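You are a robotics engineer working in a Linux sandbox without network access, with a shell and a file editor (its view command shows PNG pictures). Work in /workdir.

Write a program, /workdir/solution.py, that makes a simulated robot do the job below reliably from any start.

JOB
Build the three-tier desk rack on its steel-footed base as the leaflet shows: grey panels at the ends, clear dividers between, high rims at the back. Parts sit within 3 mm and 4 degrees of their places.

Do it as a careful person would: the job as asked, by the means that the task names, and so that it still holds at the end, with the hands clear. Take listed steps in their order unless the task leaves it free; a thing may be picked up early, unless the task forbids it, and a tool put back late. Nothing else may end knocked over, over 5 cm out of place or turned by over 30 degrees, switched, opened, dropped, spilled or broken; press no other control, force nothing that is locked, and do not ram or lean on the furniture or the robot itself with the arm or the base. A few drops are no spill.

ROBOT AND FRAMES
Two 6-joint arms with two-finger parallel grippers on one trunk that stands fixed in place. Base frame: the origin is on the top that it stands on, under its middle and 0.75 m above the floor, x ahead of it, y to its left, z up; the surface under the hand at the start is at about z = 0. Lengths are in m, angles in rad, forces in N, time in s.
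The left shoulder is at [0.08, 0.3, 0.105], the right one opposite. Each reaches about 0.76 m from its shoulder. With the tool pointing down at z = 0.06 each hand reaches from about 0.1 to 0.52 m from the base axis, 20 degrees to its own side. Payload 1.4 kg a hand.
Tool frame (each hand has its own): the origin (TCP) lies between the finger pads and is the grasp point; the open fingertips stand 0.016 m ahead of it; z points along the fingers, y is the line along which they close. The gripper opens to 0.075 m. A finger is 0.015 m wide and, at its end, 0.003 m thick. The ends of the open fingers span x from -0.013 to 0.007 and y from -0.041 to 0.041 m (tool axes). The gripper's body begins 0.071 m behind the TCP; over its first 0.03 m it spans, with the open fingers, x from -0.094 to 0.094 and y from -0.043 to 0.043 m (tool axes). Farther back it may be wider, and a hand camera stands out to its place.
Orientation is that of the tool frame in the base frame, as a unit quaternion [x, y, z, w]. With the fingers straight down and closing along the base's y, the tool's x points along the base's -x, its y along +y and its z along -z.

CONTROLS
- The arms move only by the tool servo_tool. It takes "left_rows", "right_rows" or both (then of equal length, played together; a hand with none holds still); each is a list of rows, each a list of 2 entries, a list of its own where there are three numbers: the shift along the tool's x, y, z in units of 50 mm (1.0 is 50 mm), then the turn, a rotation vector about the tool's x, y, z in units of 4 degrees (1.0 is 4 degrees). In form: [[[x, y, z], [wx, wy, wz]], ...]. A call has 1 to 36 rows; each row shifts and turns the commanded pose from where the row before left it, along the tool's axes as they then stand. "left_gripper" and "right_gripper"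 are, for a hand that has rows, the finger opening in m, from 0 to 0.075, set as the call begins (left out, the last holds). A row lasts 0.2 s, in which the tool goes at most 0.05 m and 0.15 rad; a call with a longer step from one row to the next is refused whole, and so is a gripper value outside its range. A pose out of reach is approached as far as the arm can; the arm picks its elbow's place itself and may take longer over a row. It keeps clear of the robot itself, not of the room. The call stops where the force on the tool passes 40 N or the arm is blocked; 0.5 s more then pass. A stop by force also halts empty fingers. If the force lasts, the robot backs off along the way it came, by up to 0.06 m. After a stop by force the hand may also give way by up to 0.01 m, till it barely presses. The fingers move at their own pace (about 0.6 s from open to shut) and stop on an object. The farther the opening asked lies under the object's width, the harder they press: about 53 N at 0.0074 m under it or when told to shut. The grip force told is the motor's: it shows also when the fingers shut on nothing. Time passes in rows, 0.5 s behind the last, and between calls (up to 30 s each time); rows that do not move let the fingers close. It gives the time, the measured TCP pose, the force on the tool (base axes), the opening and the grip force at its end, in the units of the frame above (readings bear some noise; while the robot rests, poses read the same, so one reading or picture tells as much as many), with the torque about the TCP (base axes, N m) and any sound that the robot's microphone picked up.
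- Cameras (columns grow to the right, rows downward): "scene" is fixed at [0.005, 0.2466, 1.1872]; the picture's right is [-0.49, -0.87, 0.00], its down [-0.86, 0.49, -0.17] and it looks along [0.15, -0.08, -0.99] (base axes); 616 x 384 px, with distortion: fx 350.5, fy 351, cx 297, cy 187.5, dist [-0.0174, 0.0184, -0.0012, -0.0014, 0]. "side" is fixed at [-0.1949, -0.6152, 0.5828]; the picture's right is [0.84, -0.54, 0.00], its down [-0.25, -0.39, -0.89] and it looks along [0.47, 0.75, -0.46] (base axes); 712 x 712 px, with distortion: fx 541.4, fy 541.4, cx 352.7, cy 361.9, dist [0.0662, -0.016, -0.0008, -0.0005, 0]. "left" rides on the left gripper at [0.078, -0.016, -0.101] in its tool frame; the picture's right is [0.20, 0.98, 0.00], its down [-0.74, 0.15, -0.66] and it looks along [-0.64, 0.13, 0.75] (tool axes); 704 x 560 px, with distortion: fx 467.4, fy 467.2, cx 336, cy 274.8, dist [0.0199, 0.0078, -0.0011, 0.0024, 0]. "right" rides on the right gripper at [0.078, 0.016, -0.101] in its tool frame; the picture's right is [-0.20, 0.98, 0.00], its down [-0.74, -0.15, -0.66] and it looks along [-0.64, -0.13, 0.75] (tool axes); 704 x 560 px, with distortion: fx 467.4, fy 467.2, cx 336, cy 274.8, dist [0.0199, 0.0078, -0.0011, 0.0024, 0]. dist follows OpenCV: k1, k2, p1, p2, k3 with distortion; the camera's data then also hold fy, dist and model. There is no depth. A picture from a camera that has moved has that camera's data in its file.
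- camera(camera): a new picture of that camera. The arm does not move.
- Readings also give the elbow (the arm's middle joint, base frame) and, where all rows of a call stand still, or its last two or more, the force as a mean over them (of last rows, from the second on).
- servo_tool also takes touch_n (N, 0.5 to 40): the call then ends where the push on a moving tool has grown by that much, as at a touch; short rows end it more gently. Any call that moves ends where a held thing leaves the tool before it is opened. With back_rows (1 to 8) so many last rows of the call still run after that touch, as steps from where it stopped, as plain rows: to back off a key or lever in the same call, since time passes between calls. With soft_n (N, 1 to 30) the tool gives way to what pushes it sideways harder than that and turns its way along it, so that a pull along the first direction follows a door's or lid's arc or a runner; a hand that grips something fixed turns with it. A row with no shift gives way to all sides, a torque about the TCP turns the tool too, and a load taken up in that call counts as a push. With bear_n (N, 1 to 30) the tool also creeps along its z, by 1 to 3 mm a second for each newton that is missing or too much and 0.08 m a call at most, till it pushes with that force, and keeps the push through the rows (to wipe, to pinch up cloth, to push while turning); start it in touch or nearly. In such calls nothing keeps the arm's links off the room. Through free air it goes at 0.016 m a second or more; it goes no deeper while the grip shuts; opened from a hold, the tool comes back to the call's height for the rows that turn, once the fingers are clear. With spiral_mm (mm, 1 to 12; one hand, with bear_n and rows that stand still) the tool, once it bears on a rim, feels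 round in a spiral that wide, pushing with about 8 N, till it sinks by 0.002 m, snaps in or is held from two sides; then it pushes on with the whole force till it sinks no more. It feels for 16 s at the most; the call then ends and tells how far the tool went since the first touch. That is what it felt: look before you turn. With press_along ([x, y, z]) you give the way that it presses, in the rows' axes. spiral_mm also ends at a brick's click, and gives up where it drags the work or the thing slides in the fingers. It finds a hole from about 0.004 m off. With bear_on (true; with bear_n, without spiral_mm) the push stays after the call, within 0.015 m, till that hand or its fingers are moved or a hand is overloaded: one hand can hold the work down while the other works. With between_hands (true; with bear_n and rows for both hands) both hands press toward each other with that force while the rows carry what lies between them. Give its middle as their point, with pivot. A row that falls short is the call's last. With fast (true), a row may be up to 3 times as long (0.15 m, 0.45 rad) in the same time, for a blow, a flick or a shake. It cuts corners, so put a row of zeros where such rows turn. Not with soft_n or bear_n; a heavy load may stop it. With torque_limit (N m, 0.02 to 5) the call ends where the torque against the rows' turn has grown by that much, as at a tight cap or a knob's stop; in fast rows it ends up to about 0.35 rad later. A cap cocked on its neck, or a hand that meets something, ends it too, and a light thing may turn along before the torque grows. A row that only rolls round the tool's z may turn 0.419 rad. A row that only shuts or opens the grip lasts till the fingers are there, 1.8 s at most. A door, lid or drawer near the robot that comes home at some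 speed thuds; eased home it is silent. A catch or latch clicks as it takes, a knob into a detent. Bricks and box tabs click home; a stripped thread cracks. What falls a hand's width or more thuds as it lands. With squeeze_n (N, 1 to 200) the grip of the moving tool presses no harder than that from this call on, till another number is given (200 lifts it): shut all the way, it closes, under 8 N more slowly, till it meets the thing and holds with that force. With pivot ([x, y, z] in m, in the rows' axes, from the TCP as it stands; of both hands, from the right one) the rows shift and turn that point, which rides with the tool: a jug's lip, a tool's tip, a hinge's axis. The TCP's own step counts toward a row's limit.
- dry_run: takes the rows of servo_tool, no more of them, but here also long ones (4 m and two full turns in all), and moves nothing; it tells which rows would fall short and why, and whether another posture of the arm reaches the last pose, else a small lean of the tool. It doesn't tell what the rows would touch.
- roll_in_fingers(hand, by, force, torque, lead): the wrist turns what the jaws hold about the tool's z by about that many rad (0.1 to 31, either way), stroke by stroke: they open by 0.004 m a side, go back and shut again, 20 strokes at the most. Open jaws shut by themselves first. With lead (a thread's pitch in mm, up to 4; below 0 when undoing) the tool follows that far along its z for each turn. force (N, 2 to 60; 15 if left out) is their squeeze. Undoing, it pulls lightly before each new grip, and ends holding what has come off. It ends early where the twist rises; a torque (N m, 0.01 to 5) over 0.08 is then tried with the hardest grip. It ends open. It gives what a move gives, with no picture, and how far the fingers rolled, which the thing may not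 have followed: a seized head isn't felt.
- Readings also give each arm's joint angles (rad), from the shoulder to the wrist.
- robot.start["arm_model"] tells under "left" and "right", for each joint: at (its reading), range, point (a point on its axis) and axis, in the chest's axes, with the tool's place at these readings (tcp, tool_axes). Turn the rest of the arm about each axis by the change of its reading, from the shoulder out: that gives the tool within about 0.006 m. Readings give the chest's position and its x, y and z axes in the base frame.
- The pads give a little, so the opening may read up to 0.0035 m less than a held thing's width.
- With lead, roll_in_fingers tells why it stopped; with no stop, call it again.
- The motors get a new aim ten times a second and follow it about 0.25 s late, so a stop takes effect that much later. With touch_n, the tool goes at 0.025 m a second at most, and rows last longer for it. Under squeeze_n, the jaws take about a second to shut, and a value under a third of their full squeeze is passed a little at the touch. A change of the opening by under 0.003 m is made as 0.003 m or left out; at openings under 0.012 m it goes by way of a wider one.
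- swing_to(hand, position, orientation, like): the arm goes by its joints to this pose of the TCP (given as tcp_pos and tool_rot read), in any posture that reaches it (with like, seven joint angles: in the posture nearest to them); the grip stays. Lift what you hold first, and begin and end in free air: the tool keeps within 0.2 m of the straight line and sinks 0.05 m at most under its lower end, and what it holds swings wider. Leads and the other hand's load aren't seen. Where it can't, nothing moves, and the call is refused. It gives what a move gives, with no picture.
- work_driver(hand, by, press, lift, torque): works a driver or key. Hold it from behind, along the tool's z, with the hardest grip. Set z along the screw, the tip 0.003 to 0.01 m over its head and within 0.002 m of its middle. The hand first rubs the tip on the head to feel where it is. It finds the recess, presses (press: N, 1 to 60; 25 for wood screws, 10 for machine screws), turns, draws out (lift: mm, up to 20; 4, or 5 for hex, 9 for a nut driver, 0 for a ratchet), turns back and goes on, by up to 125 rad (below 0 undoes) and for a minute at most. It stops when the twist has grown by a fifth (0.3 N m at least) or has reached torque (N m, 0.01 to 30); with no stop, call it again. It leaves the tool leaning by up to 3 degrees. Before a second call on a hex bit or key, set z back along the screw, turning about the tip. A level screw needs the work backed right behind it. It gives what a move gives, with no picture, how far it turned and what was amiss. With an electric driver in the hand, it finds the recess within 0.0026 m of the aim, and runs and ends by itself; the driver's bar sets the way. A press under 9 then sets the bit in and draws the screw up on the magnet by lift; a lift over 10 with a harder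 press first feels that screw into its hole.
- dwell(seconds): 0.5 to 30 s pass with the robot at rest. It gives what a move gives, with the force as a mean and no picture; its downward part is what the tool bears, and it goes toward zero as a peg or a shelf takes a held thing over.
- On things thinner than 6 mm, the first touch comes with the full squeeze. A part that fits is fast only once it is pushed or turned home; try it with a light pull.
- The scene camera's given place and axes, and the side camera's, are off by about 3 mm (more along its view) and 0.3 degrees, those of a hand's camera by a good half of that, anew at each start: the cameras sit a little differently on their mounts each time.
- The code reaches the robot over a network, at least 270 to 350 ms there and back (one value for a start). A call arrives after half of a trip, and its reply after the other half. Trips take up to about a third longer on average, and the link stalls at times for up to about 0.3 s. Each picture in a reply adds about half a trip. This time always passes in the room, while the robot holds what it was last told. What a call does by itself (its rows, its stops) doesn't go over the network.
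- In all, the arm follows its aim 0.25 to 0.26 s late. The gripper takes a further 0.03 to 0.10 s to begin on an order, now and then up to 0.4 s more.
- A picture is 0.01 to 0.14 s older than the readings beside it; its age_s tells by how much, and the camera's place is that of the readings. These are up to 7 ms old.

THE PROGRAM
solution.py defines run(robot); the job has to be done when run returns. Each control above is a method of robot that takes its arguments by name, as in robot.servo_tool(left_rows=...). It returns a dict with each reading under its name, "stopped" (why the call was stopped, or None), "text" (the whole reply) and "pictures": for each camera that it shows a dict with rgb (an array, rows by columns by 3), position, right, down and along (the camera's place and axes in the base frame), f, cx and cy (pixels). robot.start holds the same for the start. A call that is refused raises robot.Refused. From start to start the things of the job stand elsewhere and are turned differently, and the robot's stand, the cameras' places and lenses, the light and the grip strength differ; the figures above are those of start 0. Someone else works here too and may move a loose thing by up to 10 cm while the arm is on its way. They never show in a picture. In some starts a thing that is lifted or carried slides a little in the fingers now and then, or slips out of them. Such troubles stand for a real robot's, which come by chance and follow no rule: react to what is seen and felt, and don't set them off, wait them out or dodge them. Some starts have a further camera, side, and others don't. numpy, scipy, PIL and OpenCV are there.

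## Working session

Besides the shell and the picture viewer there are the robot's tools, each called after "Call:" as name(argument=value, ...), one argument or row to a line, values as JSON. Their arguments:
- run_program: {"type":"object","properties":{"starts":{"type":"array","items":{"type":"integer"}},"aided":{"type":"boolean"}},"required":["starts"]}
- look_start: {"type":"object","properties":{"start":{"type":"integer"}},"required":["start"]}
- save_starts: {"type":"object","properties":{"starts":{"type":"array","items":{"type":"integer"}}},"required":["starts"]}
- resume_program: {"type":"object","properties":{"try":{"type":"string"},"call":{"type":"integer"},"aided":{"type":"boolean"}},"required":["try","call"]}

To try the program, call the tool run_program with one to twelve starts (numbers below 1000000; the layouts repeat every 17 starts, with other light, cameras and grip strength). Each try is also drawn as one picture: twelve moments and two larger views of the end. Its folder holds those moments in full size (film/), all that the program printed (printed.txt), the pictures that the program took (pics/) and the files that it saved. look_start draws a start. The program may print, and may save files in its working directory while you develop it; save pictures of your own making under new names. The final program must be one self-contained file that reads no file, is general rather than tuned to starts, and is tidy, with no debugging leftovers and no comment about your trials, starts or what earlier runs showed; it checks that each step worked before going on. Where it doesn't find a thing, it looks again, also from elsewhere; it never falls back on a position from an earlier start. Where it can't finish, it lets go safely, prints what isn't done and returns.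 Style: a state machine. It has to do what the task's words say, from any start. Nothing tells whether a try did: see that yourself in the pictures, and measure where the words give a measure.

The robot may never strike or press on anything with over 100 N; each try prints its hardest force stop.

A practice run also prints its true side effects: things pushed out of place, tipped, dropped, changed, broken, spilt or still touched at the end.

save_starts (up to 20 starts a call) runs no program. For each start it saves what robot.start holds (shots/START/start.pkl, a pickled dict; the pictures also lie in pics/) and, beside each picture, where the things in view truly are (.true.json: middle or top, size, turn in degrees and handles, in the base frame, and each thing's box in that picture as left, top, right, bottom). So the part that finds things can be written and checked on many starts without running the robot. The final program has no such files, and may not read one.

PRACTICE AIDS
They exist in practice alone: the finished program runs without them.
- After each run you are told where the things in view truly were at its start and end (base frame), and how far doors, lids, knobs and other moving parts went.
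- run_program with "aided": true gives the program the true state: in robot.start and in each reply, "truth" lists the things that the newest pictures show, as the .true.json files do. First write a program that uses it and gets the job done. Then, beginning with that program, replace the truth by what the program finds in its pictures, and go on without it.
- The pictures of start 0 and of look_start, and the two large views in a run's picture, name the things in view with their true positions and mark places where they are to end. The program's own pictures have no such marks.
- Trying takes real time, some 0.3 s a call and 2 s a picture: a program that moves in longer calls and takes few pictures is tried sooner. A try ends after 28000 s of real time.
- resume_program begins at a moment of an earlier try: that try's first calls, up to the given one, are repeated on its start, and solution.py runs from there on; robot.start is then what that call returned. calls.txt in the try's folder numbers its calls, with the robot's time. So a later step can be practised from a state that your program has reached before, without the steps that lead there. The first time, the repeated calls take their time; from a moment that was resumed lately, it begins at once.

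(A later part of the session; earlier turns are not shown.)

```bash
cd /workdir; cat src/h_survey.py src/i_machine.py | head -c 29500
```

```text
# ---------------------------------------------------------------- finding things anywhere

CELL = 0.006
GRID = np.stack(np.meshgrid(np.arange(-0.1, 0.85, CELL), np.arange(-0.85, 1, CELL),
                            indexing="ij"), -1)


def patch(x, y, z=0.0):
    """Points that fill a level rectangle, given as two ranges."""
    axes = [np.linspace(*span, int(1.5 * (span[1] - span[0]) / CELL) + 1) for span in (x, y)]
    return np.array([(u, v, z) for u in axes[0] for v in axes[1]])


def ring(x, y, width, z=0.0):
    points = patch((-x - width, x + width), (-y - width, y + width), z)
    return points[(abs(points[:, :2]) > [x, y]).any(1)]


def card_line(x, z):
    y = -0.096 + 0.156 * z / 0.265
    return patch(x, (y - 0.004, y + 0.004), z)


def card_sides(z):
    return np.vstack([card_line((-0.25, -0.22), z), card_line((0.22, 0.25), z)])


SIGNS = {
    SHELF: [("black", patch((-0.146, 0.146), (-0.048, 0.048), 0.03), 0.5),
            ("bare", ring(0.155, 0.057, 0.018, 0.03), -0.5)],
    HOLDER: [("bare", np.vstack([patch((x - 0.002, x + 0.002), (-0.042, 0.042), z)
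                                 for x in 0.044 * (np.arange(6) - 2.5)]), 0.25) for z in (0.03, 0.1)]
    + [("bare", ring(0.118, 0.05, 0.025, z), -0.25) for z in (0.03, 0.1)],
    LEAFLET: [("bare", patch((-0.2, 0.2), (-0.094, -0.07)), 0.2),
              ("bare", patch((-0.2, 0.2), (-0.125, -0.1)), -0.2)]
    + [sign for z in (0.03, 0.1, 0.24) for sign in (("pale", card_line((-0.205, 0.205), z), 0.1),
                                                    ("pale", card_sides(z), -0.1))],
}
LEDGE = np.vstack([patch((-0.15, 0.15), (y, y)) for y in (-0.0555, 0.0555)]
                  + [patch((x, x), (-0.05, 0.05)) for x in (-0.1535, 0.1535)])
PANEL_RIM = patch((-0.001, 0.001), (-0.04, 0.04), 0.049)
PANEL_FACE = carry(about(Y, np.pi / 2), patch((-0.036, 0.018), (-0.034, 0.034)))


def sample(picture, image, points):
    """An image's values where some points of the room show, and whether they do."""
    seen = carry(inv(picture.eye), points)
    return picture.lookup(image, picture.project(seen)), picture.shows(seen)


def tones(picture):
    """For each pixel, from -1 to 1: how unlike the table top it is in colour, and how black."""
    blurred = cv2.GaussianBlur(picture.log, (0, 0), 3 if picture.name in SIDES else 0.5)
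    both = np.dstack([blurred[..., 0] - blurred[..., 2], blurred.mean(2)])
    values, shown = sample(picture, both, patch((0, 0.55), (-0.4, 0.6)))
    values = values[shown] if shown.sum() > 50 else both.reshape(-1, 2)
    warmth, light = np.median(values[values[:, 0] >= np.percentile(values[:, 0], 75)], 0)
    return np.clip(np.dstack([0.55 - both[..., 0] / warmth, light - both[..., 1] - 0.5]) / 0.2, -1, 1)


def cell_gaps(solids, height):
    return box_gaps(np.dstack([GRID, np.tile([height, 0], GRID.shape[:2] + (1,))])[..., None, :], solids)


class Chart:
    """Maps of the table from above, at several heights, fused from many pictures."""

    def __init__(self):
        self.open = cell_gaps([(FOOT_PLATES, np.eye(4))], 0) > 0.005
        self.views = {points[0, 2]: [] for signs in SIGNS.values() for _, points, _ in signs}
        self.scores = {}

    def add(self, picture):
        image, self.scores = tones(picture), {}
        for height, views in self.views.items():
            values, shown = sample(picture, image, np.dstack([GRID, np.full(self.open.shape, height)]))
            views.append((np.float16(values), shown & self.open))

    def layer(self, height, tone):
        """A cell is empty if any picture shows the table through it, and 0 if none shows it."""
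        values, shown = map(np.array, zip(*self.views[height]))
        bare = np.where(shown, values[..., 0], 1).min(0) * shown.any(0)
        black = (values[..., 1] * shown).sum(0) / np.maximum(shown.sum(0), 1)
        return np.float32(np.minimum(bare, {"bare": 1, "black": black, "pale": 0.5 - black}[tone]))

    def match(self, signs, yaws):
        """For each heading and cell: how well the signs of a shape fit there."""
        total = np.zeros((len(yaws), *self.open.shape), np.float32)
        for tone, points, weight in signs:
            layer = self.layer(points[0, 2], tone)
            for scores, yaw in zip(total, yaws):
                cells = np.round(carry(about(Z, yaw), points)[:, :2] / CELL).astype(int)
                reach = abs(cells).max()
                kernel = np.zeros((2 * reach + 1,) * 2, np.float32)
                np.add.at(kernel, tuple((cells + reach).T), weight / len(points))
                scores += cv2.filter2D(layer, -1, kernel, borderType=cv2.BORDER_CONSTANT)
        return total

    def candidates(self, shape, others):
        """Likely poses of a shape on the table, away from other things; the best one first."""
        shape = SHELF if shape is BASE else shape
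        if shape not in self.scores:
            yaws = np.arange(-180, 180 if shape is LEAFLET else 0, 3) * DEG
            scores = self.match(SIGNS[shape], yaws)
            self.scores[shape] = scores.max(0), yaws[scores.argmax(0)]
        scores, yaws = self.scores[shape]
        solids = [(other.shape.boxes, other.where()) for other in others]
        scores = scores * (cell_gaps(solids, 0.015) > 0.035)
        peaks = scores >= np.maximum(cv2.dilate(scores, np.ones((5, 5))), max(0.25, scores.max() - 0.2))
        return [frame(np.r_[GRID[peaks][i], 0], yaws[peaks][i] * Z) for i in np.argsort(-scores[peaks])]


def values_on(picture, image, thing, points):
    """An image's values at those of some points of a thing that nothing hides."""
    points = carry(thing.where(), points)
    values, shown = sample(picture, image, points)
    for screen in thing.world.things:
        if screen is not thing or thing.shape is not PANEL:
            back = inv(screen.where())
            shown &= ~blocked((back @ picture.eye)[:3, 3], carry(back, points), screen.shape.boxes,
                              shrink=-0.0015)
    return list(values[shown])


def lightness(picture, panels):
    """For each panel: how much lighter than the others its rim and its face look, if they show."""
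    image, shades = picture.log.mean(2), {panel: [] for panel in panels}
    for points in (PANEL_RIM, PANEL_FACE):
        values = {panel: values_on(picture, image, panel, points) for panel in panels}
        light = {panel: np.median(seen) for panel, seen in values.items() if len(seen) > 3}
        if len(light) >= len(panels) - 1:
            for panel, value in light.items():
                shades[panel].append(value - np.median(list(light.values())))
    return shades


# ---------------------------------------------------------------- looking for things

NUDGE = sigmas([10, 10, 0], [0, 0, 3])
SLIDE = sigmas([6, 0.1, 6], [0.7, 6, 0.3])
CREEP = sigmas([0.6, 0.02, 0.6], [0.12, 0.7, 0.05])
ASKEW = sigmas([1.5, 1.5, 4], [2, 2, 1])
CHARTED = sigmas([12, 12, 5], [0.3, 0.3, 4])
SHOVED = sigmas([18, 18, 1], [0.3, 0.3, 6])
SHOVES = [frame([0.05 * (i + j / 2), 0.043 * j, 0])
          for i, j in itertools.product(range(-2, 3), repeat=2) if abs(i + j) < 3]
NEAR, FAR = 0.23, 0.42


class Eyes:
    """Takes pictures, and keeps what is believed of the things in step with them."""

    def __init__(self, world):
        self.world, self.fixed = world, [name for name in world.cameras if name not in SIDES]

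    def look(self, name, *wanted, loose=None):
        """Takes a picture and learns from it; returns the fits by thing."""
        return self.study(self.world.picture(name), wanted, loose)

    def study(self, picture, wanted=(), loose=None, ignored=None):
        """Fits all that stands on the table, then the wanted parts singly. Wanted things may
        have been nudged or have slid in the fingers; a loose one may sit askew."""
        world, fits = self.world, {}
        for thing in world.things:
            if thing.parent is None and thing is not ignored:
                slack = (NUDGE, np.eye(4)) if set(thing.family()) & set(wanted) else None
                fits[thing] = world.see(picture, thing.family(), slack)
        for thing in wanted:
            if isinstance(thing.parent, Arm):
                fits[thing] = world.see(picture, [thing], (SLIDE, inv(thing.pose)))
            elif thing.parent:
                fits[thing] = world.see(picture, [thing], (ASKEW, np.eye(4)) if thing is loose else None)
        picture.eye = world.cameras[picture.name].where()
        return fits

    def watch(self, arms, things, afresh=False, distance=NEAR):
        """Takes one of the arms to where its camera sees the things best, and returns it."""
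        views = [(*viewpoint(arm, things, afresh, distance), arm) for arm in arms if not arm.load]
        return next((arm for joints, _, arm in sorted(views, key=lambda view: view[1])
                     if joints is not None and go(arm, joints)), None)

    def confirm(self, thing):
        """Looks for a part from up to three good places; tells whether it was seen."""
        for afresh in (False, True, True):
            arm = self.watch(self.world.arms.values(), [thing], afresh)
            if arm and self.look(arm.side, thing, loose=thing)[thing].found():
                return True
        return False

    def locate(self, thing, guesses, sigma, pictures):
        """Gives a thing the one of some guessed poses that fits the pictures best."""
        trials = []
        for guess in guesses:
            thing.put(guess, sigma)
            trials.append((guess, [self.world.fit(picture, thing.family()) for picture in pictures]))
        guess, fits = max(trials, key=lambda trial: sum(fit.evidence() for fit in trial[1]))
        thing.put(guess, sigma)
        return max(fits, key=Fit.evidence)

    def seek(self, thing):
        """Looks from afar for a thing that may have been moved; tells whether it was found."""
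        world, last = self.world, thing.pose
        for afresh in (False, True):
            arm = self.watch(world.arms.values(), thing.family(), afresh, FAR)
            pictures = [world.picture(name) for name in self.fixed + ([arm.side] if arm else [])]
            for picture in pictures:
                self.study(picture, ignored=thing)
            fit = self.locate(thing, [shove @ last for shove in SHOVES], SHOVED, pictures)
            if fit.found() and fit.score > 0.55:
                world.accept(fit)
                for picture in pictures:
                    world.see(picture, thing.family())
                return True
            thing.put(last, CHARTED)
        return False

    def face(self, thing, pictures):
        """Turns a thing half round if it fits the pictures better so; tells how clear that is."""
        scores = []
        for _ in range(2):
            thing.put(thing.pose @ HALF_TURN, CHARTED)
            scores.append(sum(self.world.fit(picture, thing.family()).score for picture in pictures))
        if scores[0] > scores[1]:
            thing.put(thing.pose @ HALF_TURN, CHARTED)
        return abs(scores[0] - scores[1])

    def place(self, wanted, chart, fixed):
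        """Gives each wanted thing its likeliest place by a chart and the fixed cameras' pictures."""
        world = self.world
        unplaced, world.lost = world.lost, list(wanted)
        for thing in wanted:
            guesses = chart.candidates(thing.shape, world.things)[:6 if thing.shape is HOLDER else 1]
            guesses += [thing.pose] * (thing.shape is HOLDER and thing not in unplaced)
            if not guesses:
                continue
            world.lost.remove(thing)
            thing.put(lift(guesses[0], 0.004), CHARTED)
            if thing.shape in (SHELF, BASE):
                self.face(thing, fixed)
            else:
                if guesses[1:]:
                    self.locate(thing, guesses, CHARTED, fixed[-len(self.fixed):])
                thing.rest()
            for picture in fixed:
                world.see(picture, thing.family())

    def examine(self, thing, afresh):
        """A close picture that shows a thing, or None; and whether it shows how it is turned."""
        world, family = self.world, thing.family()
        arm = self.watch(world.arms.values(), family[1:] or family, afresh)
        if arm is None:
            return None, False
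        picture = world.picture(arm.side)
        self.study(picture, ignored=thing)
        if thing.shape is HOLDER:
            self.locate(thing, thing.pose @ frame(np.outer([0, -0.044, 0.044], X)), CHARTED, [picture])
        plain = self.face(thing, [picture]) > 0.05
        found = world.see(picture, family, (NUDGE, np.eye(4))).found()
        picture.eye = world.cameras[arm.side].where()
        return picture if found else None, plain


# ---------------------------------------------------------------- the job

ROUGHLY = sigmas(1.5, 1)
ENTRY = {PANEL: 0.0157, SHELF: 0.008}
OFF_RIM = {PANEL: (0, -0.004), SHELF: (0, 0)}
LEADING_EDGE = {PANEL: frame(-0.049 * Z), SHELF: np.eye(4), BASE: np.eye(4)}
CLOSELY = {PANEL: sigmas([0.8, 1.2, 2], [1, 1.2, 0.8]), SHELF: sigmas([0.8, 1, 2], [1, 0.6, 0.4]),
           BASE: sigmas(2, 1)}
WIGGLE = np.array([(2.5, 0), (-2.5, 0), (-2.5, -2), (4.5, -2), (4.5, 1), (-4.5, 1), (0, 0)]) / 1000
RAISED = np.array([0, -0.25, 1.65, 1.35, 0, 0])
MOST_TRIES, MOST_ATTEMPTS = 4, 14


class Builder:
    """The state machine: each state is a method that returns the next one, or None at the end."""

    def __init__(self, robot):
        self.world = world = World(robot)
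        self.eyes = Eyes(world)
        self.trays = [world.add("shelf", SHELF, np.eye(4), CHARTED) for _ in range(3)]
        self.leaflet = world.add("leaflet", LEAFLET, np.eye(4), CHARTED)
        self.holder = world.add("holder", HOLDER, np.eye(4), CHARTED)
        self.panels = [world.add("panel", PANEL, place, sigmas([0.7, 0.7, 0.3], [0.4, 0.8, 0.4]),
                                 self.holder) for place in HOLDER_PLACES]
        for rank, panel in enumerate(self.panels):
            panel.grey = rank >= 2
        world.lost = self.trays + [self.leaflet, self.holder]
        self.shades, self.unverified = {}, []
        self.base, self.sited, self.move, self.observers = None, False, None, []
        self.tries = 0          # to seat the present part
        self.attempts = 0       # plans and setbacks since the rack last grew
        self.rechecked = False  # whether the things of the present move were sought and found

    def work(self):
        state = self.begin
        while state:
            try:
                state = state()
            except (Trouble, self.world.robot.Refused) as trouble:
                print(f"Setback in {state.__name__}: {trouble}")
                self.attempts += 1
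                state = self.recover if self.attempts < 1.5 * MOST_ATTEMPTS else self.give_up

    # ------------------------------------------------------------ how things stand

    def rack(self):
        """The trays that are in place, from the base up."""
        return [thing for thing in self.base.family() if thing.shape is not PANEL]

    def free_seats(self, tray):
        taken = [panel.pose[0, 3] for panel in self.panels if panel.parent is tray]
        return [i for i, seat in enumerate(SEATS) if all(abs(x - seat[0, 3]) > 0.03 for x in taken)]

    def lose(self, thing):
        """Forgets where a thing is, and raises the alarm."""
        thing.move_under(None, CHARTED)
        self.world.lost.append(thing)
        raise Trouble(f"the {thing.name} is not where it should be")

    def expect(self, name, *wanted):
        """Tells whether a new picture shows the wanted things; it is a setback if what they
        stand on is plainly not there."""
        fits = self.eyes.look(name, *wanted)
        for root in (thing.root() for thing in wanted):
            if root.parent is None and fits[root].missing() and not self.rechecked:
                raise Trouble(f"the {root.name} is not where it was")
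        return all(fits[thing].found() for thing in wanted)

    def sort_panels(self):
        """Takes the lightest panels in the holder for the clear ones; tells if that is plain."""
        shade = {panel: np.mean(self.shades[panel] or 0) for panel in self.holder.family()[1:]}
        panels, clear = sorted(shade, key=shade.get, reverse=True), sum(not p.grey for p in shade)
        for rank, panel in enumerate(panels):
            panel.grey = rank >= clear
            panel.name = "grey panel" if panel.grey else "clear divider"
        return clear in (0, len(panels)) or (all(self.shades[panel] for panel in panels)
                                             and shade[panels[clear - 1]] > shade[panels[clear]] + 0.1)

    def verify(self, thing):
        """Looks closely at a thing, from up to three places, till it is plain what it is."""
        seen = False
        self.shades.update({member: [] for member in thing.family()})
        for afresh in (False, True, True):
            picture, plain = self.eyes.examine(thing, afresh)
            if picture and thing is self.holder:
                for panel, values in lightness(picture, thing.family()[1:]).items():
                    self.shades[panel] += values
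                plain = self.sort_panels()
            elif picture:
                self.shades[thing] += values_on(picture, tones(picture)[..., 0], thing, LEDGE)
                plain = plain and len(self.shades[thing]) > 30
            seen = seen or picture is not None
            if picture and plain:
                break
        return seen

    # ------------------------------------------------------------ handling

    def held_at(self, height, aside=(0, 0)):
        """Arguments for a glide that brings the held thing to a height over its place, and
        aside from it along the axes of its support."""
        move, thing = self.move, self.move.thing
        pose = lift(move.target() @ frame(np.r_[aside, 0] @ move.place[:3, :3]), height)
        return pose @ inv(thing.pose), thing.pose @ LEADING_EDGE[thing.shape], CLOSELY[thing.shape]

    def push(self, way, force):
        """Sets the held thing upright, lowers it by some way at the most, and presses on it."""
        move, thing, edge = self.move, self.move.thing, LEADING_EDGE[self.move.thing.shape]
        miss = twist(inv(move.target() @ edge) @ thing.where() @ edge)
        miss[2:5] = max(miss[2] - way, 0), 0, 0
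        move.arm.press(move.target() @ edge @ untwist(miss) @ inv(thing.pose @ edge), force)
        thing.loosen(CREEP, inv(thing.pose))

    def observe(self):
        for name in self.observers:
            self.eyes.look(name, self.move.support, self.move.thing)

    def fall(self):
        """Takes it that the thing has fallen straight down: on a place of its move, or the table."""
        move, thing = self.move, self.move.thing
        move.arm.load, at = None, thing.where()
        for place, support in (move.origin, (move.place, move.support)):
            if support and norm((support.where() @ place - at)[:2, 3]) < 0.04:
                return thing.put(place, (1 if thing.shape is PANEL else 3) * ASKEW, support)
        thing.put(frame(np.r_[at[:2, 3], -thing.corners()[0, 2]], heading(at) * Z), CHARTED)
        if thing.shape is PANEL:
            self.world.lost.append(thing)

    def lay_down(self, arm):
        """Lowers what a hand holds onto whatever is under it, and takes it as left there."""
        if arm.load and arm.pinches():
            depths = np.arange(0, 0.5, 0.003)
            spheres = place_balls(lift(arm.load.where(), -depths), LOAD_BALLS[arm.load.shape])
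            gaps = np.minimum(box_gaps(spheres, surroundings(self.world, [arm.load])), heights(spheres))
            arm.follow(arm.line(lift(arm.where(), -depths[(gaps <= 0).argmax()]), 0.005), free=False)
        if arm.load:
            arm.load.move_under(None, CHARTED)
        arm.load = None

    def draw_back(self, arm):
        """Lifts a hand out from among the things, with its fingers open unless it holds one."""
        if not arm.load and arm.opening < OPENING:
            arm.set_fingers(OPENING)
        hand = coarse_balls(arm, arm.joints())[BALLS_TO_HAND:]
        if box_gaps(hand, surroundings(self.world, [arm.load])) < 0:
            rise(arm, PANEL)

    # ------------------------------------------------------------ states

    def begin(self):
        """Draws both hands up and back from whatever may stand around them."""
        for arm in self.world.arms.values():
            arm.follow(np.linspace(arm.joints(), RAISED, 10)[1:], rest=0, free=False)
        return self.survey

    def survey(self):
        """Looks over the whole table for what has no known place: with the fixed cameras while
        the arms swing aside, then with the hands' cameras."""
        world, wanted, chart, fixed = self.world, list(self.world.lost), Chart(), []
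        arms = [arm for arm in world.arms.values() if not arm.load]
        self.unverified += [thing for thing in wanted if thing not in self.unverified + [self.leaflet]]
        for pan in (1.2, -0.55):
            for arm in arms:
                go_lookout(arm, pan)
            for name in self.eyes.fixed:
                fixed.append(world.picture(name))
                chart.add(fixed[-1])
        self.eyes.place(wanted, chart, fixed)
        for arm, pan in itertools.product(arms, (-0.55, 0.35, 1.2)):
            if go_lookout(arm, pan):
                picture = world.picture(arm.side)
                world.bear_on(picture)
                self.eyes.study(picture)
                chart.add(picture)
        self.eyes.place(wanted, chart, fixed)
        if world.lost:
            raise Trouble(f"the {world.lost[0].name} is nowhere to be seen")
        return self.identify

    def identify(self):
        """Finds out how each tray is turned, which is the base, and which panels are clear."""
        while self.unverified:
            if not self.verify(self.unverified[0]):
                self.lose(self.unverified[0])
            self.unverified.pop(0)
        if self.base is None:
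            self.base = max(self.trays, key=lambda tray: np.mean(self.shades[tray] + [0] * 10))
            self.base.name, self.base.shape = "base", BASE
        for tray in self.trays:
            if tray.parent is None:
                tray.rest()
        return self.choose

    def choose(self):
        """Picks the next move in the leaflet's order, unless the present one is not over."""
        world, rack, move = self.world, self.rack(), self.move
        panels = [panel for panel in self.panels if panel not in self.base.family()]
        shelves = [shelf for shelf in self.trays if shelf not in rack]
        self.tries, self.attempts = 0, self.attempts + 1
        if move and move.arm.load:
            return self.carry
        if self.attempts >= MOST_ATTEMPTS and shelves:
            return self.give_up
        if move and move.support and move.thing.parent is move.support and not move.made():
            return self.approach
        if not shelves:
            return self.finish
        if not self.sited:
            self.move = Sites(world, self.base, shelves, panels).move(0.03)
            self.sited = self.move is None
        if self.sited and self.free_seats(rack[-1]):
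            self.move = next_panel(world, panels, rack[-1], self.free_seats(rack[-1]), len(shelves) - 1)
        elif self.sited:
            self.move = next_shelf(world, shelves, rack[-1])
        if self.move.quality < -0.3:
            raise Trouble(f"no arm reaches for the {self.move.thing.name}")
        return self.approach

    def approach(self):
        """Brings the open fingers round the thing, looking on the way."""
        thing, arm, grip = self.move.thing, self.move.arm, self.move.grip
        arm.opening = OPENING
        if self.world.doubt(thing, arm).max() > 0.008 and self.eyes.watch([arm], [thing]):
            self.eyes.look(arm.side, thing)
        travel(arm, hover(arm, thing.where() @ grip, thing.shape))
        self.expect(arm.side, thing)
        arm.glide(lift(thing.where() @ grip, HOVER[thing.shape] - 0.005), np.eye(4), ROUGHLY)
        self.expect(arm.side, thing)
        arm.settle(thing.where() @ grip, np.eye(4), ROUGHLY)
        return self.grasp

    def grasp(self):
        thing, arm, grip = self.move.thing, self.move.arm, self.move.grip
        arm.set_fingers(0, 5)
        if not arm.pinches():
            raise Trouble(f"the fingers missed the {thing.name}")
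        shift = twist(inv(arm.where()) @ thing.where() @ grip) * [1, 0, 1, 0, 1, 0]
        thing.put(untwist(shift) @ inv(grip), sigmas(0.2, 0.1), arm)
        thing.loosen(sigmas([1.5, 0.3, 1.5], [1, 1, 0.5]), grip)
        arm.load = thing
        rise(arm, thing.shape)
        return self.carry

    def carry(self):
        """Looks how the thing hangs in the fingers, and brings it over its place."""
        move, thing, arm = self.move, self.move.thing, self.move.arm
        self.eyes.look(arm.side, thing)
        travel(arm, hover(arm, self.held_at(0)[0], thing.shape))
        thing.loosen(CREEP, inv(thing.pose))
        return self.align if move.support else self.set_down

    def set_down(self):
        """Sets a tray on the table."""
        self.eyes.look(self.move.arm.side, self.move.thing)
        self.move.arm.settle(*self.held_at(0.012), tries=2)
        self.push(0.02, 2)
        return self.release

    def align(self):
        """Lines the thing up just over its slots. Its own hand's camera cannot tell how it has
        slid in the fingers, so the other one looks on; a panel comes down clear of the rim."""
        move, thing, arm = self.move, self.move.thing, self.move.arm
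        self.observers, low = [arm.side], ENTRY[thing.shape] + 0.006
        self.expect(arm.side, move.support, thing)
        if self.eyes.watch([arm.other], [move.support, thing], self.tries > 1):
            self.observers.append(arm.other.side)
        if (not self.expect(self.observers[-1], move.support, thing) or len(self.observers) < 2
                or self.world.doubt(thing, move.support)[:2].max() > 0.002):
            self.observers += self.eyes.fixed
        for _ in range(5):
            near, high = abs(move.misses()[::2, :2]).max() < 0.008, move.misses()[:, 2].min() > low + 0.005
            if high or not near:
                arm.settle(*self.held_at(HOVER[thing.shape], OFF_RIM[thing.shape]), tries=2)
            if high and near:
                arm.glide(*self.held_at(low, OFF_RIM[thing.shape]))
            if near:
                arm.settle(*self.held_at(low))
            self.observe()
            if near and (abs(move.misses()[::2, :2]) < [0.0013, 0.002]).all():
                break
        return self.seat

    def seat(self):
        """Feels the thing into its slots and pushes it home."""
        move, thing, arm = self.move, self.move.thing, self.move.arm
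        entry = ENTRY[thing.shape]
        arm.glide(*self.held_at(entry - 0.006), step=0.003, rest=2, free=False)
        if move.misses()[:, 2].mean() > entry - 0.003:
            tools = np.array([self.held_at(entry - 0.007, aside)[0] for aside in WIGGLE])
            arm.follow(arm.solve(tools).repeat(3, 0), free=False)
        for way, force in ((0.02, 2.5), (0.002, 5), (0.002, 7)):
            if move.misses()[:, 2].mean() > entry - 0.002:
                break
            self.push(way, force)
            self.observe()
            if move.misses()[:, 2].max() < 0.004:
                break
        if move.misses()[:, 2].max() < 0.8 * entry:
            return self.release
        self.tries += 1
        if self.tries >= MOST_TRIES:
            raise Trouble(f"the {thing.name} does not go in")
        arm.glide(lift(arm.where(), 0.02), np.eye(4), ROUGHLY, step=0.005, free=False)
        return self.align

    def release(self):
        """Lets go; a part in its slots centres itself."""
        move, thing, arm = self.move, self.move.thing, self.move.arm
        if move.support:
            thing.put(move.place, sigmas([0.7, 0.7, 1.2], 0.6), move.support)
        else:
            thing.move_under(None, sigmas(1.5, 1))
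            thing.rest()
        arm.load, self.sited, self.rechecked = None, True, False
        arm.relax()
        arm.set_fingers(OPENING)
        rise(arm, thing.shape)
        return self.check

    def check(self):
        """Looks whether the thing has stayed where it was put; if it sits badly, takes it again."""
        move, thing = self.move, self.move.thing
        seen = self.eyes.look(move.arm.side, thing, loose=thing)[thing].found()
        if not seen or move.support and not move.made():
            if move.support:
                thing.put(move.place, 0.5 * ASKEW, move.support)
            if not self.eyes.confirm(thing):
                self.lose(thing)
        if move.support and not move.made():
            self.tries += 1
            if self.tries >= MOST_TRIES:
                raise Trouble(f"the {thing.name} does not sit well")
            return self.approach
        if move.support in self.rack():
            thing.put(move.place, sigmas(0.5, 0.3), move.support)
            self.attempts = 0
        self.move = None
        return self.choose

    def finish(self):
        """Takes both hands well clear of the rack."""
        for arm in self.world.arms.values():
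            retire(arm)
        print("The rack is built.")

    def recover(self):
        """Gets clear after a setback and finds out w
```

```bash
cd /workdir; cat src/h_survey.py src/i_machine.py | tail -c +29501; cat src/d_world.py
```

```text
hat has changed. A part that has given
        trouble again while it was held is taken back."""
        world, move = self.world, self.move
        if move and move.arm.load and not move.arm.pinches():
            self.fall()
        for arm in world.arms.values():
            self.draw_back(arm)
        if move and not world.lost:
            thing, held = move.thing, move.arm.load
            for root in dict.fromkeys(part.root() for part in (move.support, thing) if part):
                if root.parent is None and not self.eyes.seek(root):
                    self.lose(root)
            if thing.parent in self.rack() and not self.eyes.confirm(thing):
                self.lose(thing)
            if held and move.troubled:
                self.move = move.undone()
            move.troubled, self.rechecked = bool(held), True
        if any(thing.shape is PANEL for thing in world.lost):
            return self.give_up
        return self.survey if world.lost else self.identify

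    def give_up(self):
        """Sets down what is still held, draws the hands back, and tells what is not done."""
        for step, arm in itertools.product((self.lay_down, self.draw_back, retire),
                                           self.world.arms.values()):
            with contextlib.suppress(Trouble, self.world.robot.Refused):
                step(arm)
        placed = self.base.family() if self.base else []
        left = [thing.name for thing in self.trays + self.panels
                if thing not in placed or self.move and thing is self.move.thing]
        print("Not done; not in place:", ", ".join(left))


def run(robot):
    Builder(robot).work()


# ---------------------------------------------------------------- what is believed

class Trouble(Exception):
    """A step did not go as planned."""


class Thing:
    """Something with a pose relative to a parent: another thing, an arm or (None) the room."""

    def __init__(self, world, name, shape, pose, sigma, parent=None):
        self.world, self.name, self.shape = world, name, shape
        self.slot, self.grey = world.enlist(self, 6), None
        self.put(pose, sigma, parent)

    def put(self, pose, sigma, parent=None):
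        self.pose, self.parent = pose, parent
        self.world.reset(self.slot, sigma)

    def loosen(self, sigma, pivot=np.eye(4)):
        """Allows for an unseen motion, along and about the axes of a pivot in the thing's frame."""
        self.world.covariance[self.slot, self.slot] += spread_of(sigma, pivot)

    def corners(self):
        low, high = self.shape.boxes[:, 0].min(0), self.shape.boxes[:, 1].max(0)
        return np.array(list(itertools.product(*zip(low, high))))

    def nudge(self, change):
        self.pose = self.pose @ untwist(change)

    def where(self):
        return self.parent.where() @ self.pose if self.parent else self.pose

    def sensitivity(self):
        """The twist of this thing in the base frame for a change of the filter's state."""
        rates = self.parent.sensitivity() if self.parent else np.zeros((6, self.world.size))
        rates[:, self.slot] = adjoint(self.where())
        return rates

    def move_under(self, parent, sigma):
        """Gives the thing another parent and leaves it where it is."""
        self.put(inv(parent.where()) @ self.where() if parent else self.where(), sigma, parent)

    def rest(self):
        """Takes it as known that the thing stands level on the table."""
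        height = self.pose[2, 3] + self.corners()[0, 2]
        miss = np.r_[-height, np.cross(Z, self.pose[2, :3])[:2]]
        scale = np.array([1, 0.2, 0.2])
        self.world.narrow(np.eye(self.world.size)[self.slot][2:5] * scale[:, None], 0.0004, miss * scale)

    def root(self):
        return self.parent.root() if isinstance(self.parent, Thing) else self

    def family(self):
        return [self] + [member for thing in self.world.parts if thing.parent is self
                         for member in thing.family()]


class World:
    """The Kalman filter over all things, cameras and arms."""

    def __init__(self, robot):
        self.robot, self.rng = robot, np.random.default_rng(0)
        self.covariance, self.size, self.members = np.zeros((0, 0)), 0, []
        self.parts, self.lost = [], []
        self.arms = {side: Arm(self, side) for side in SIDES}
        self.cameras = {}
        for name, data in robot.start["pictures"].items():
            arm = self.arms.get(name)
            pose, sigma = ((arm.mount, sigmas([1.5, 1.5, 2], 0.2)) if arm else
                           (camera_pose(data), sigmas([3, 3, 8], 0.35)))
            self.cameras[name] = Thing(self, name, None, pose, sigma, arm)

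    @property
    def things(self):
        """The parts whose places are known."""
        missing = [member for thing in self.lost for member in thing.family()]
        return [thing for thing in self.parts if thing not in missing]

    def enlist(self, member, count):
        self.covariance = np.pad(self.covariance, (0, count))
        self.members.append(member)
        self.size += count
        return slice(self.size - count, self.size)

    def reset(self, slot, sigma):
        self.covariance[slot, :] = self.covariance[:, slot] = 0
        self.covariance[slot, slot] = np.diag(sigma ** 2)

    def correct(self, change):
        self.covariance = (self.covariance + self.covariance.T) / 2
        for member in self.members:
            member.nudge(change[member.slot])

    def narrow(self, rates, sigma, miss=(0, 0, 0)):
        """Takes it as known, give or take sigma, what three functions of the errors come to."""
        spread = self.covariance @ rates.T
        gain = spread @ inv(rates @ spread + sigma ** 2 * np.eye(3))
        self.covariance -= gain @ spread.T
        self.correct(gain @ miss)

    def add(self, *arguments):
        self.parts.append(Thing(self, *arguments))
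        return self.parts[-1]

    def picture(self, name):
        picture = Picture(name, self.robot.camera(camera=name)["pictures"][name])
        if name in self.arms:
            arm = self.arms[name]
            arm.moved_to(solve_joints(arm.nominal, picture.given_pose @ inv(arm.mount)))
        self.cover(picture, self.cameras[name].where())
        return picture

    def cover(self, picture, eye, alone=False):
        hulls, spheres, picture.eye = [], [POLE_BALLS], eye
        for side, arm in self.arms.items():
            spheres.append(arm.balls(arm.joints()))
            if side == picture.name:
                back, mirror = inv(self.cameras[side].pose), [1, 1 if side == "left" else -1, 1]
                hulls = [carry(back, hull * mirror) for hull in finger_hulls(arm.width)]
                spheres[-1] = spheres[-1][:BALLS_TO_ELBOW - 2]
        picture.cover(hulls, place_balls(inv(eye), np.vstack(spheres)[:0 if alone else None]))

    def staging(self, eye, things):
        """For an Outline of some things: their shapes, the first one's pose, all other shapes."""
        at = things[0].where()
        parts = [(thing.shape, inv(at) @ thing.where()) for thing in things]
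        screens = [(other.shape, inv(eye) @ other.where())
                   for other in self.things if other not in things]
        return parts, inv(eye) @ at, screens

    def fit(self, picture, things, slack=None):
        """Fits things, as one rigid body with the first, to a picture."""
        camera, lead = self.cameras[picture.name], things[0]
        parts, guess, screens = self.staging(camera.where(), things)
        rates = adjoint(inv(lead.where())) @ (lead.sensitivity() - camera.sensitivity())
        ray = inv(guess)[:3, 3]
        noise = np.diag(sigmas(0.2 + 0.5 * norm(ray), 0.15) ** 2) * len(things)
        noise[:3, :3] += np.outer(ray, ray) * 0.003 ** 2
        if slack is not None:
            noise += spread_of(*slack)
        covariance = rates @ self.covariance @ rates.T + noise
        fit = Fit(picture, parts, guess, covariance, screens, self.rng)
        fit.rates = rates
        return fit

    def accept(self, fit):
        gain = self.covariance @ fit.rates.T @ fit.prior
        self.covariance -= gain @ (inv(fit.prior) - inv(fit.prior + fit.information)) @ gain.T
        self.correct(gain @ twist(inv(fit.guess) @ fit.pose))

    def see(self, picture, things, slack=None):
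        """Fits things and learns from it; with slack, (sigma, pivot), they may have shifted."""
        fit = self.fit(picture, things)
        if slack is not None and fit.score < 0.75:
            wide = self.fit(picture, things, slack)
            if wide.found() and wide.score > fit.score and wide.support > 1.1 * fit.support + 10:
                things[0].loosen(*slack)
                fit = wide
        if fit.found():
            self.accept(fit)
        return fit

    def bear_on(self, picture):
        """Finds a camera's bearings from all things on the table at once."""
        things = [thing for thing in self.things if not isinstance(thing.parent, Arm)]
        if things:
            fit = self.fit(picture, things, (sigmas(4, 0.7), np.eye(4)))
            if fit.found() and fit.score > 0.52:
                self.accept(fit)

    def doubt(self, thing, other):
        """Standard deviations, along a thing's axes, of its corners as seen from another thing."""
        rates = adjoint(inv(thing.where())) @ (thing.sensitivity() - other.sensitivity())
        rates = np.array([adjoint(frame(-corner))[:3] for corner in thing.corners()]) @ rates
        return np.sqrt(((rates @ self.covariance) * rates).sum(2).max(0))
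```

```bash
cd /workdir; cat src/c_vision.py; cat dev/t24.py; cat dev/fk.sh; cat dev/build.sh; ls dev; ls
```

```text
# ---------------------------------------------------------------- fitting shapes to pictures

EDGE_CONTRAST = 0.035


def camera_pose(data):
    u, _, v = np.linalg.svd(np.transpose([data["right"], data["down"], data["along"]]))
    pose = frame(data["position"])
    pose[:3, :3] = u @ v
    return pose


def blocked(eye, points, boxes, near=0.0, far=0.999, shrink=2e-4):
    """Whether the line from the eye (0) through each point (1) meets a box from near to far."""
    ray = (points - eye)[:, None]
    ray = np.where(abs(ray) < 1e-9, 1e-9, ray)
    a, b = (boxes[:, 0] + shrink - eye) / ray, (boxes[:, 1] - shrink - eye) / ray
    enter, leave = np.minimum(a, b).max(2), np.maximum(a, b).min(2)
    return ((enter < leave) & (enter < far) & (leave > near)).any(1)


class Picture:
    """One picture with its lens; `robot_depth` tells where the robot is in the way."""

    def __init__(self, name, data):
        self.name, self.rgb = name, np.ascontiguousarray(data["rgb"])
        self.focus = np.array([data["f"], data.get("fy", data["f"])], float)
        self.centre = np.array([data["cx"], data["cy"]], float)
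        self.distortion = np.array(data.get("dist", np.zeros(5)), float)
        self.given_pose = camera_pose(data)
        smooth = cv2.GaussianBlur(self.rgb.astype(np.float32), (0, 0), 0.7)
        self.log = cv2.GaussianBlur(np.log(smooth + 15), (0, 0), 0.5)
        self.eye, self.robot_depth, self.maps = None, None, None

    def project(self, points):
        x, y = np.moveaxis(points[..., :2] / np.maximum(points[..., 2:], 1e-4), -1, 0)
        k1, k2, p1, p2, k3 = self.distortion
        r = np.minimum(x * x + y * y, 2)
        bent = np.stack([x * k + 2 * p1 * x * y + p2 * (r + 2 * x * x),
                         y * k + p1 * (r + 2 * y * y) + 2 * p2 * x * y], -1)
        return np.clip(bent * self.focus + self.centre, -2e4, 2e4)

    def ray(self, pixel):
        return unit(np.r_[(pixel - self.centre) / self.focus, 1])

    def lookup(self, image, pixels):
        height, width = image.shape[:2]
        return image[np.clip(pixels[..., 1].round(), 0, height - 1).astype(int),
                     np.clip(pixels[..., 0].round(), 0, width - 1).astype(int)]

    def shows(self, points):
        return (points[..., 2] > 0.02) & (
            points[..., 2] < self.lookup(self.robot_depth, self.project(points)))

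    def cover(self, hulls, spheres):
        """Marks the robot, given as convex pieces and balls in the camera's frame."""
        pieces = [(hull[:, 2].min(), hull) for hull in hulls]
        angles = np.arange(12)[:, None] * np.pi / 6
        for centre, radius in zip(spheres[:, :3], spheres[:, 3]):
            across = unit(np.cross(centre, Z + 0.01 * X))
            rim = centre + 1.04 * radius * (np.cos(angles) * across
                                            + np.sin(angles) * unit(np.cross(centre, across)))
            if unit(rim)[:, 2].max() > 0.6:
                pieces.append((centre[2] - radius, np.maximum(unit(rim), [-1, -1, 0.1])))
        depth = np.full(self.rgb.shape[:2], 99, np.float32)
        for near, points in sorted(pieces, key=lambda piece: -piece[0]):
            cv2.fillConvexPoly(depth, cv2.convexHull(np.int32(self.project(points))), float(near))
        grow = 17 if self.name in SIDES else 7
        depth = cv2.erode(depth, cv2.getStructuringElement(cv2.MORPH_ELLIPSE, (grow, grow)))
        self.robot_depth = np.pad(depth[3:-3, 3:-3], 3)

    def edge_maps(self):
        """Half-size maps of edge strength: 16 directions, then 8 of either sign."""
        if self.maps is None:
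            grey = cv2.GaussianBlur(self.log.mean(2), (0, 0), 1)
            gx, gy = cv2.Sobel(grey, -1, 1, 0) / 8, cv2.Sobel(grey, -1, 0, 1) / 8
            size = np.hypot(gx, gy) + 1e-9
            strength = size ** 2 / (size ** 2 + EDGE_CONTRAST ** 2)
            maps = []
            for angle in np.arange(16) * np.pi / 8:
                match = np.maximum((gx * np.cos(angle) + gy * np.sin(angle)) / size, 0) ** 8
                spread = cv2.dilate(np.float32(strength * match), np.ones((3, 3)))
                maps.append(np.uint8(250 * cv2.GaussianBlur(spread, (0, 0), 1.5)[::2, ::2]))
            maps = np.r_[maps, np.maximum(maps[:8], maps[8:]) // 5 * 4]
            maps[:, self.robot_depth[::2, ::2] < 0.12] = 50
            self.maps = np.pad(maps, ((0, 0), (70, 70), (70, 70)), constant_values=50)
        return self.maps


class Outline:
    """The edge points of some shapes that a picture should show, for one pose of them.

    `parts` and `screens` are lists of (shape, pose): the first in the frame that `pose`
    takes to the camera's, the second, which only hide things, in the camera's own.
    """

    def __init__(self, picture, parts, pose, screens):
        self.picture, self.pose = picture, pose
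        placed = [(shape, pose @ place) for shape, place in parts]
        columns = []
        for shape, at in placed:
            eye, seen = inv(at)[:3, 3], carry(at, shape.points)
            a = ((eye - shape.points) * shape.face_a).sum(1) > 0
            b = ((eye - shape.points) * shape.face_b).sum(1) > 0
            i = np.flatnonzero((a | b) & picture.shows(seen))
            for other, there in placed + screens:
                back = inv(there)
                i = i[~blocked(back[:3, 3], carry(back, seen[i]), other.boxes,
                               shrink=2e-4 if there is at else -5e-4)]
            dark = shape.dark[i].copy()
            rim = shape.black[i] & (a ^ b)[i] & ~blocked(eye, shape.points[i], shape.boxes, 1.001, 9)
            dark[rim] = -(shape.face_a + shape.face_b)[i][rim]
            columns.append(np.c_[seen[i], shape.steps[i] @ at[:3, :3].T, dark @ at[:3, :3].T])
        self.points, steps, dark = np.split(np.vstack(columns), 3, axis=1)
        self.pixels = picture.project(self.points)
        along = (picture.project(self.points + 0.1 * steps) - self.pixels) * 10
        self.weight = np.minimum(norm(along, axis=1) / 4, 1.5)
        self.along = unit(along)
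        self.normal = self.along[:, ::-1] * [-1, 1]
        toward_dark = picture.project(self.points + 1e-4 * dark) - self.pixels
        self.polarity = -np.sign((toward_dark * self.normal).sum(1))

    def search(self, spread):
        """For each point: offset to the likeliest edge, its certainty, and the match in place."""
        reach = int(2.5 * spread + 2)
        steps = np.arange(-reach, reach + 1.0)
        grid = (self.pixels[:, None, None] + self.normal[:, None, None] * steps[:, None, None]
                + self.along[:, None, None] * np.array([[-2], [0], [2]]))
        grid = np.float32(grid).reshape(len(grid), -1, 2)
        profile = cv2.remap(self.picture.log, grid, None, cv2.INTER_LINEAR,
                            borderMode=cv2.BORDER_REPLICATE).reshape(len(grid), -1, 3, 3).mean(2)
        slope = (profile[:, 2:] - profile[:, :-2]) / 2
        size = np.sqrt((slope ** 2).mean(2))
        a, b, c = size[:, :-2], size[:, 1:-1], size[:, 2:]
        offset = steps[2:-2] + np.clip((a - c) / 2 / np.minimum(a - 2 * b + c, -1e-9), -0.5, 0.5)
        strength = np.where((b >= a) & (b > c), b * b / (b * b + EDGE_CONTRAST ** 2), 0)
        strength *= np.where(slope.sum(2)[:, 1:-1] * self.polarity[:, None] < 0, 0.15, 1)
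        odds = strength ** 2 * np.exp(-0.5 * (offset / spread) ** 2)
        best = np.arange(len(odds)), odds.argmax(1)
        match = (strength * np.exp(-0.5 * (offset / 1.2) ** 2)).max(1)
        return offset[best], odds[best] / (odds.sum(1) + 0.1), match

    def jacobian(self):
        """Pixels along each normal for a small twist of the shapes."""
        scaled, depth = self.normal * self.picture.focus, self.points[:, 2:]
        rate = np.c_[scaled, -(scaled * self.points[:, :2]).sum(1, keepdims=True) / depth] / depth
        rate = rate @ self.pose[:3, :3]
        return np.c_[rate, np.cross(carry(inv(self.pose), self.points), rate)]

    def best_shift(self, reach):
        """Score and turn of the camera for the best shift of the whole outline."""
        direction = np.round(np.arctan2(*self.normal.T[::-1]) / (np.pi / 8)).astype(int)
        layer = np.where(self.polarity == 0, 16 + direction % 8,
                         (direction + 8 * (self.polarity < 0)) % 16)
        maps, r = self.picture.edge_maps(), int(reach) // 2
        total = np.zeros((2 * r + 1, 2 * r + 1), np.float32)
        cells = np.round(self.pixels / 2).astype(int) + 70
        for (u, v), k, weight in zip(cells[::2], layer[::2], self.weight[::2]):
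            total += np.float32(weight) * maps[k, v - r:v + r + 1, u - r:u + r + 1]
        v, u = np.unravel_index(total.argmax(), total.shape)
        middle = self.pixels.mean(0)
        shifted = middle + 2 * np.array([u - r, v - r])
        turn = np.cross(self.picture.ray(middle), self.picture.ray(shifted))
        return total.max() / (self.weight[::2].sum() + 20), frame(turn=turn)


class Fit:
    """The best pose of some shapes in a picture, given a guess and its covariance."""

    def __init__(self, picture, parts, guess, covariance, screens, rng):
        self.pose, self.score, self.support, self.information = guess, 0.0, 0.0, np.zeros((6, 6))
        self.guess, self.prior = guess, inv(covariance)
        self.outline = lambda pose: Outline(picture, parts, pose, screens)
        first = self.outline(guess)
        self.expected, self.least_support = first.weight.sum(), 20
        if self.expected < 8:
            return
        jacobian = first.jacobian()
        doubt = np.sqrt(np.percentile(((jacobian @ covariance) * jacobian).sum(1), 75))
        self.least_support = 20 + 2 * min(doubt, 60)
        starts = [guess]
        if doubt > 2:
            tries = rng.multivariate_normal(np.zeros(6), covariance, int(min(4 + 2 * doubt, 36)))
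            starts += self.rough(first, tries, np.clip(3.5 * doubt, 10, 130))
        for start in starts:
            self.refine(start, (4, 3, 2, 1.5, 1, 1) if doubt > 1.5 else (2, 1.5, 1, 1))

    def found(self):
        return self.score > 0.45 and self.support > self.least_support

    def evidence(self):
        return self.found() * self.support * (self.score - 0.4)

    def missing(self):
        """Whether the shapes should have been plain to see, and are not."""
        return self.expected > 3 * self.least_support and not self.found()

    def rough(self, first, tries, reach):
        middle, found = first.points.mean(0), []
        for change in np.vstack([np.zeros(6), tries]):
            pose = self.guess @ untwist(change)
            moved = carry(pose @ inv(self.guess), [middle])[0]
            pose = frame(turn=np.cross(unit(moved), unit(middle))) @ pose
            outline = self.outline(pose)
            if outline.weight.sum() >= 8:
                score, turn = outline.best_shift(reach)
                found.append((score, turn @ pose))
        return [pose for _, pose in sorted(found, key=lambda item: -item[0])[:5]]

    def refine(self, pose, spreads):
        for spread in spreads:
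            outline = self.outline(pose)
            if outline.weight.sum() < 8:
                return
            offset, certainty, match = outline.search(spread)
            jacobian = outline.jacobian()
            weighted = jacobian.T * certainty * outline.weight / (1 + spread) ** 2
            information = weighted @ jacobian
            pull = weighted @ offset - self.prior @ twist(inv(self.guess) @ pose)
            pose = pose @ untwist(np.linalg.solve(information + self.prior, pull))
        change = twist(inv(self.guess) @ pose)
        support = match @ outline.weight
        score = support / (outline.weight.sum() + 5) - 0.004 * change @ self.prior @ change
        if score > self.score:
            self.pose, self.score, self.support, self.information = pose, score, support, information
from fake import *
for n in range(int(sys.argv[1]),17,2):
    spy=Spy(F(n));w=World(spy);base,shelves,holder,panels=from_truth(w,spy.truth);t=time.time()
    f=lambda T:'(%.2f %.2f %4.0f)'%(*T[:2,3],heading(T)/DEG)
    S=Sites(w,base,shelves,panels);m=S.move(.03);line='%2d %s R%.2f'%(n,f(base.pose),S.rate(m.place[None],S.solids)[0]/1.8)
    if m: line+=' -> %s %s %.2f'%(f(m.place),m.arm.side[0],m.quality);base.pose=m.place
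    line+=' %.0fs |'%(time.time()-t);tray=base
    for tier in (0,1):
        free=[0,1,2]
        while free:
            m=next_panel(w,panels,tray,free,1-tier);k=int(np.argmin(abs(np.array(SLOTS)/1000-m.place[0,3])));free.remove(k);panels.remove(m.thing);m.thing.put(m.place,sigmas(1,1),tray)
            line+=' %s%d %.2f'%(m.arm.side[0],np.round(np.degrees(np.arccos(-m.grip[2,2]))),m.quality)
        for _ in range(3):
            m=next_shelf(w,shelves,tray);m.thing.put(m.place,sigmas(1,1),m.support)
            line+=' [%s%d %.2f%s]'%(m.arm.side[0],np.round(np.degrees(np.arccos(-m.grip[2,2]))),m.quality,('' if m.support else ' stage')+(' gx%d'%(abs(m.grip[0,3])*1000) if abs(m.grip[0,3])>.01 else ''))
            if m.support: tray=m.thing;shelves.remove(tray);break
    print(line,'%.0fs'%(time.time()-t),flush=True)
#!/bin/bash
cd /workdir/dev; export OMP_NUM_THREADS=1 OPENBLAS_NUM_THREADS=1
printf '%s\n' "$@" | xargs -P2 -I{} sh -c 'python fake.py {} > /tmp/fk{} 2>&1'
for n in "$@"; do f=/tmp/fk$n; echo "$n: $(grep -c '^####' $f) moves; $(grep '^==' $f | tail -1); $(grep -E '^!!|Error|built|Not done' $f | sort | uniq -c | tr -s ' ' | tr '\n' ';')"; done
#!/bin/sh
# build.sh extra files...  -> solution.py
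cd /workdir; cat src/[a-z]_*.py "$@" > solution.py; python -c "import ast;ast.parse(open('/workdir/solution.py').read())"
base0.py
bl.pkl
build.sh
d7.pkl
dbg.py
dbg2.py
dry_rows.pkl
e1.py
e2.py
e3.py
e4.py
e5.py
e6.py
e7.py
e8.py
enh.py
exp_dry.py
f3.txt
fake.py
fit4.pkl
fk.sh
kin0.py
lay.py
lib0.py
mont.py
moves.py
mv0.py
o0.txt
o1.txt
o14.txt
o3.txt
off.py
ov
reach.pkl
rec.pkl
replay.py
seats.py
sets.pkl
slides.py
sol012.py
src012
src014
src_v1
t1.py
t10.py
t11.py
t12.py
t13.py
t14.py
t15.py
t16.py
t17.py
t18.py
t19.py
t2.py
t20.py
t21.py
t22.py
t23.py
t24.py
t25.py
t26.py
t27.py
t28.py
t29.py
t3.py
t30.py
t31.py
t32.py
t33.py
t34.py
t35.py
t36.py
t37.py
t38.py
t39.py
t4.py
t40.py
t41.py
t42.py
t43.py
t44.py
t5.py
t6.py
t7.py
t8.py
t9.py
tmp35
tmp37
tmp39
tmp41
tmp43
tmp44
tmp45
tmp47
tmp48
tmp50
trk0.py
vis0.py
dev
pics
runs
shots
solution.py
src
src_v1
start0
view
```

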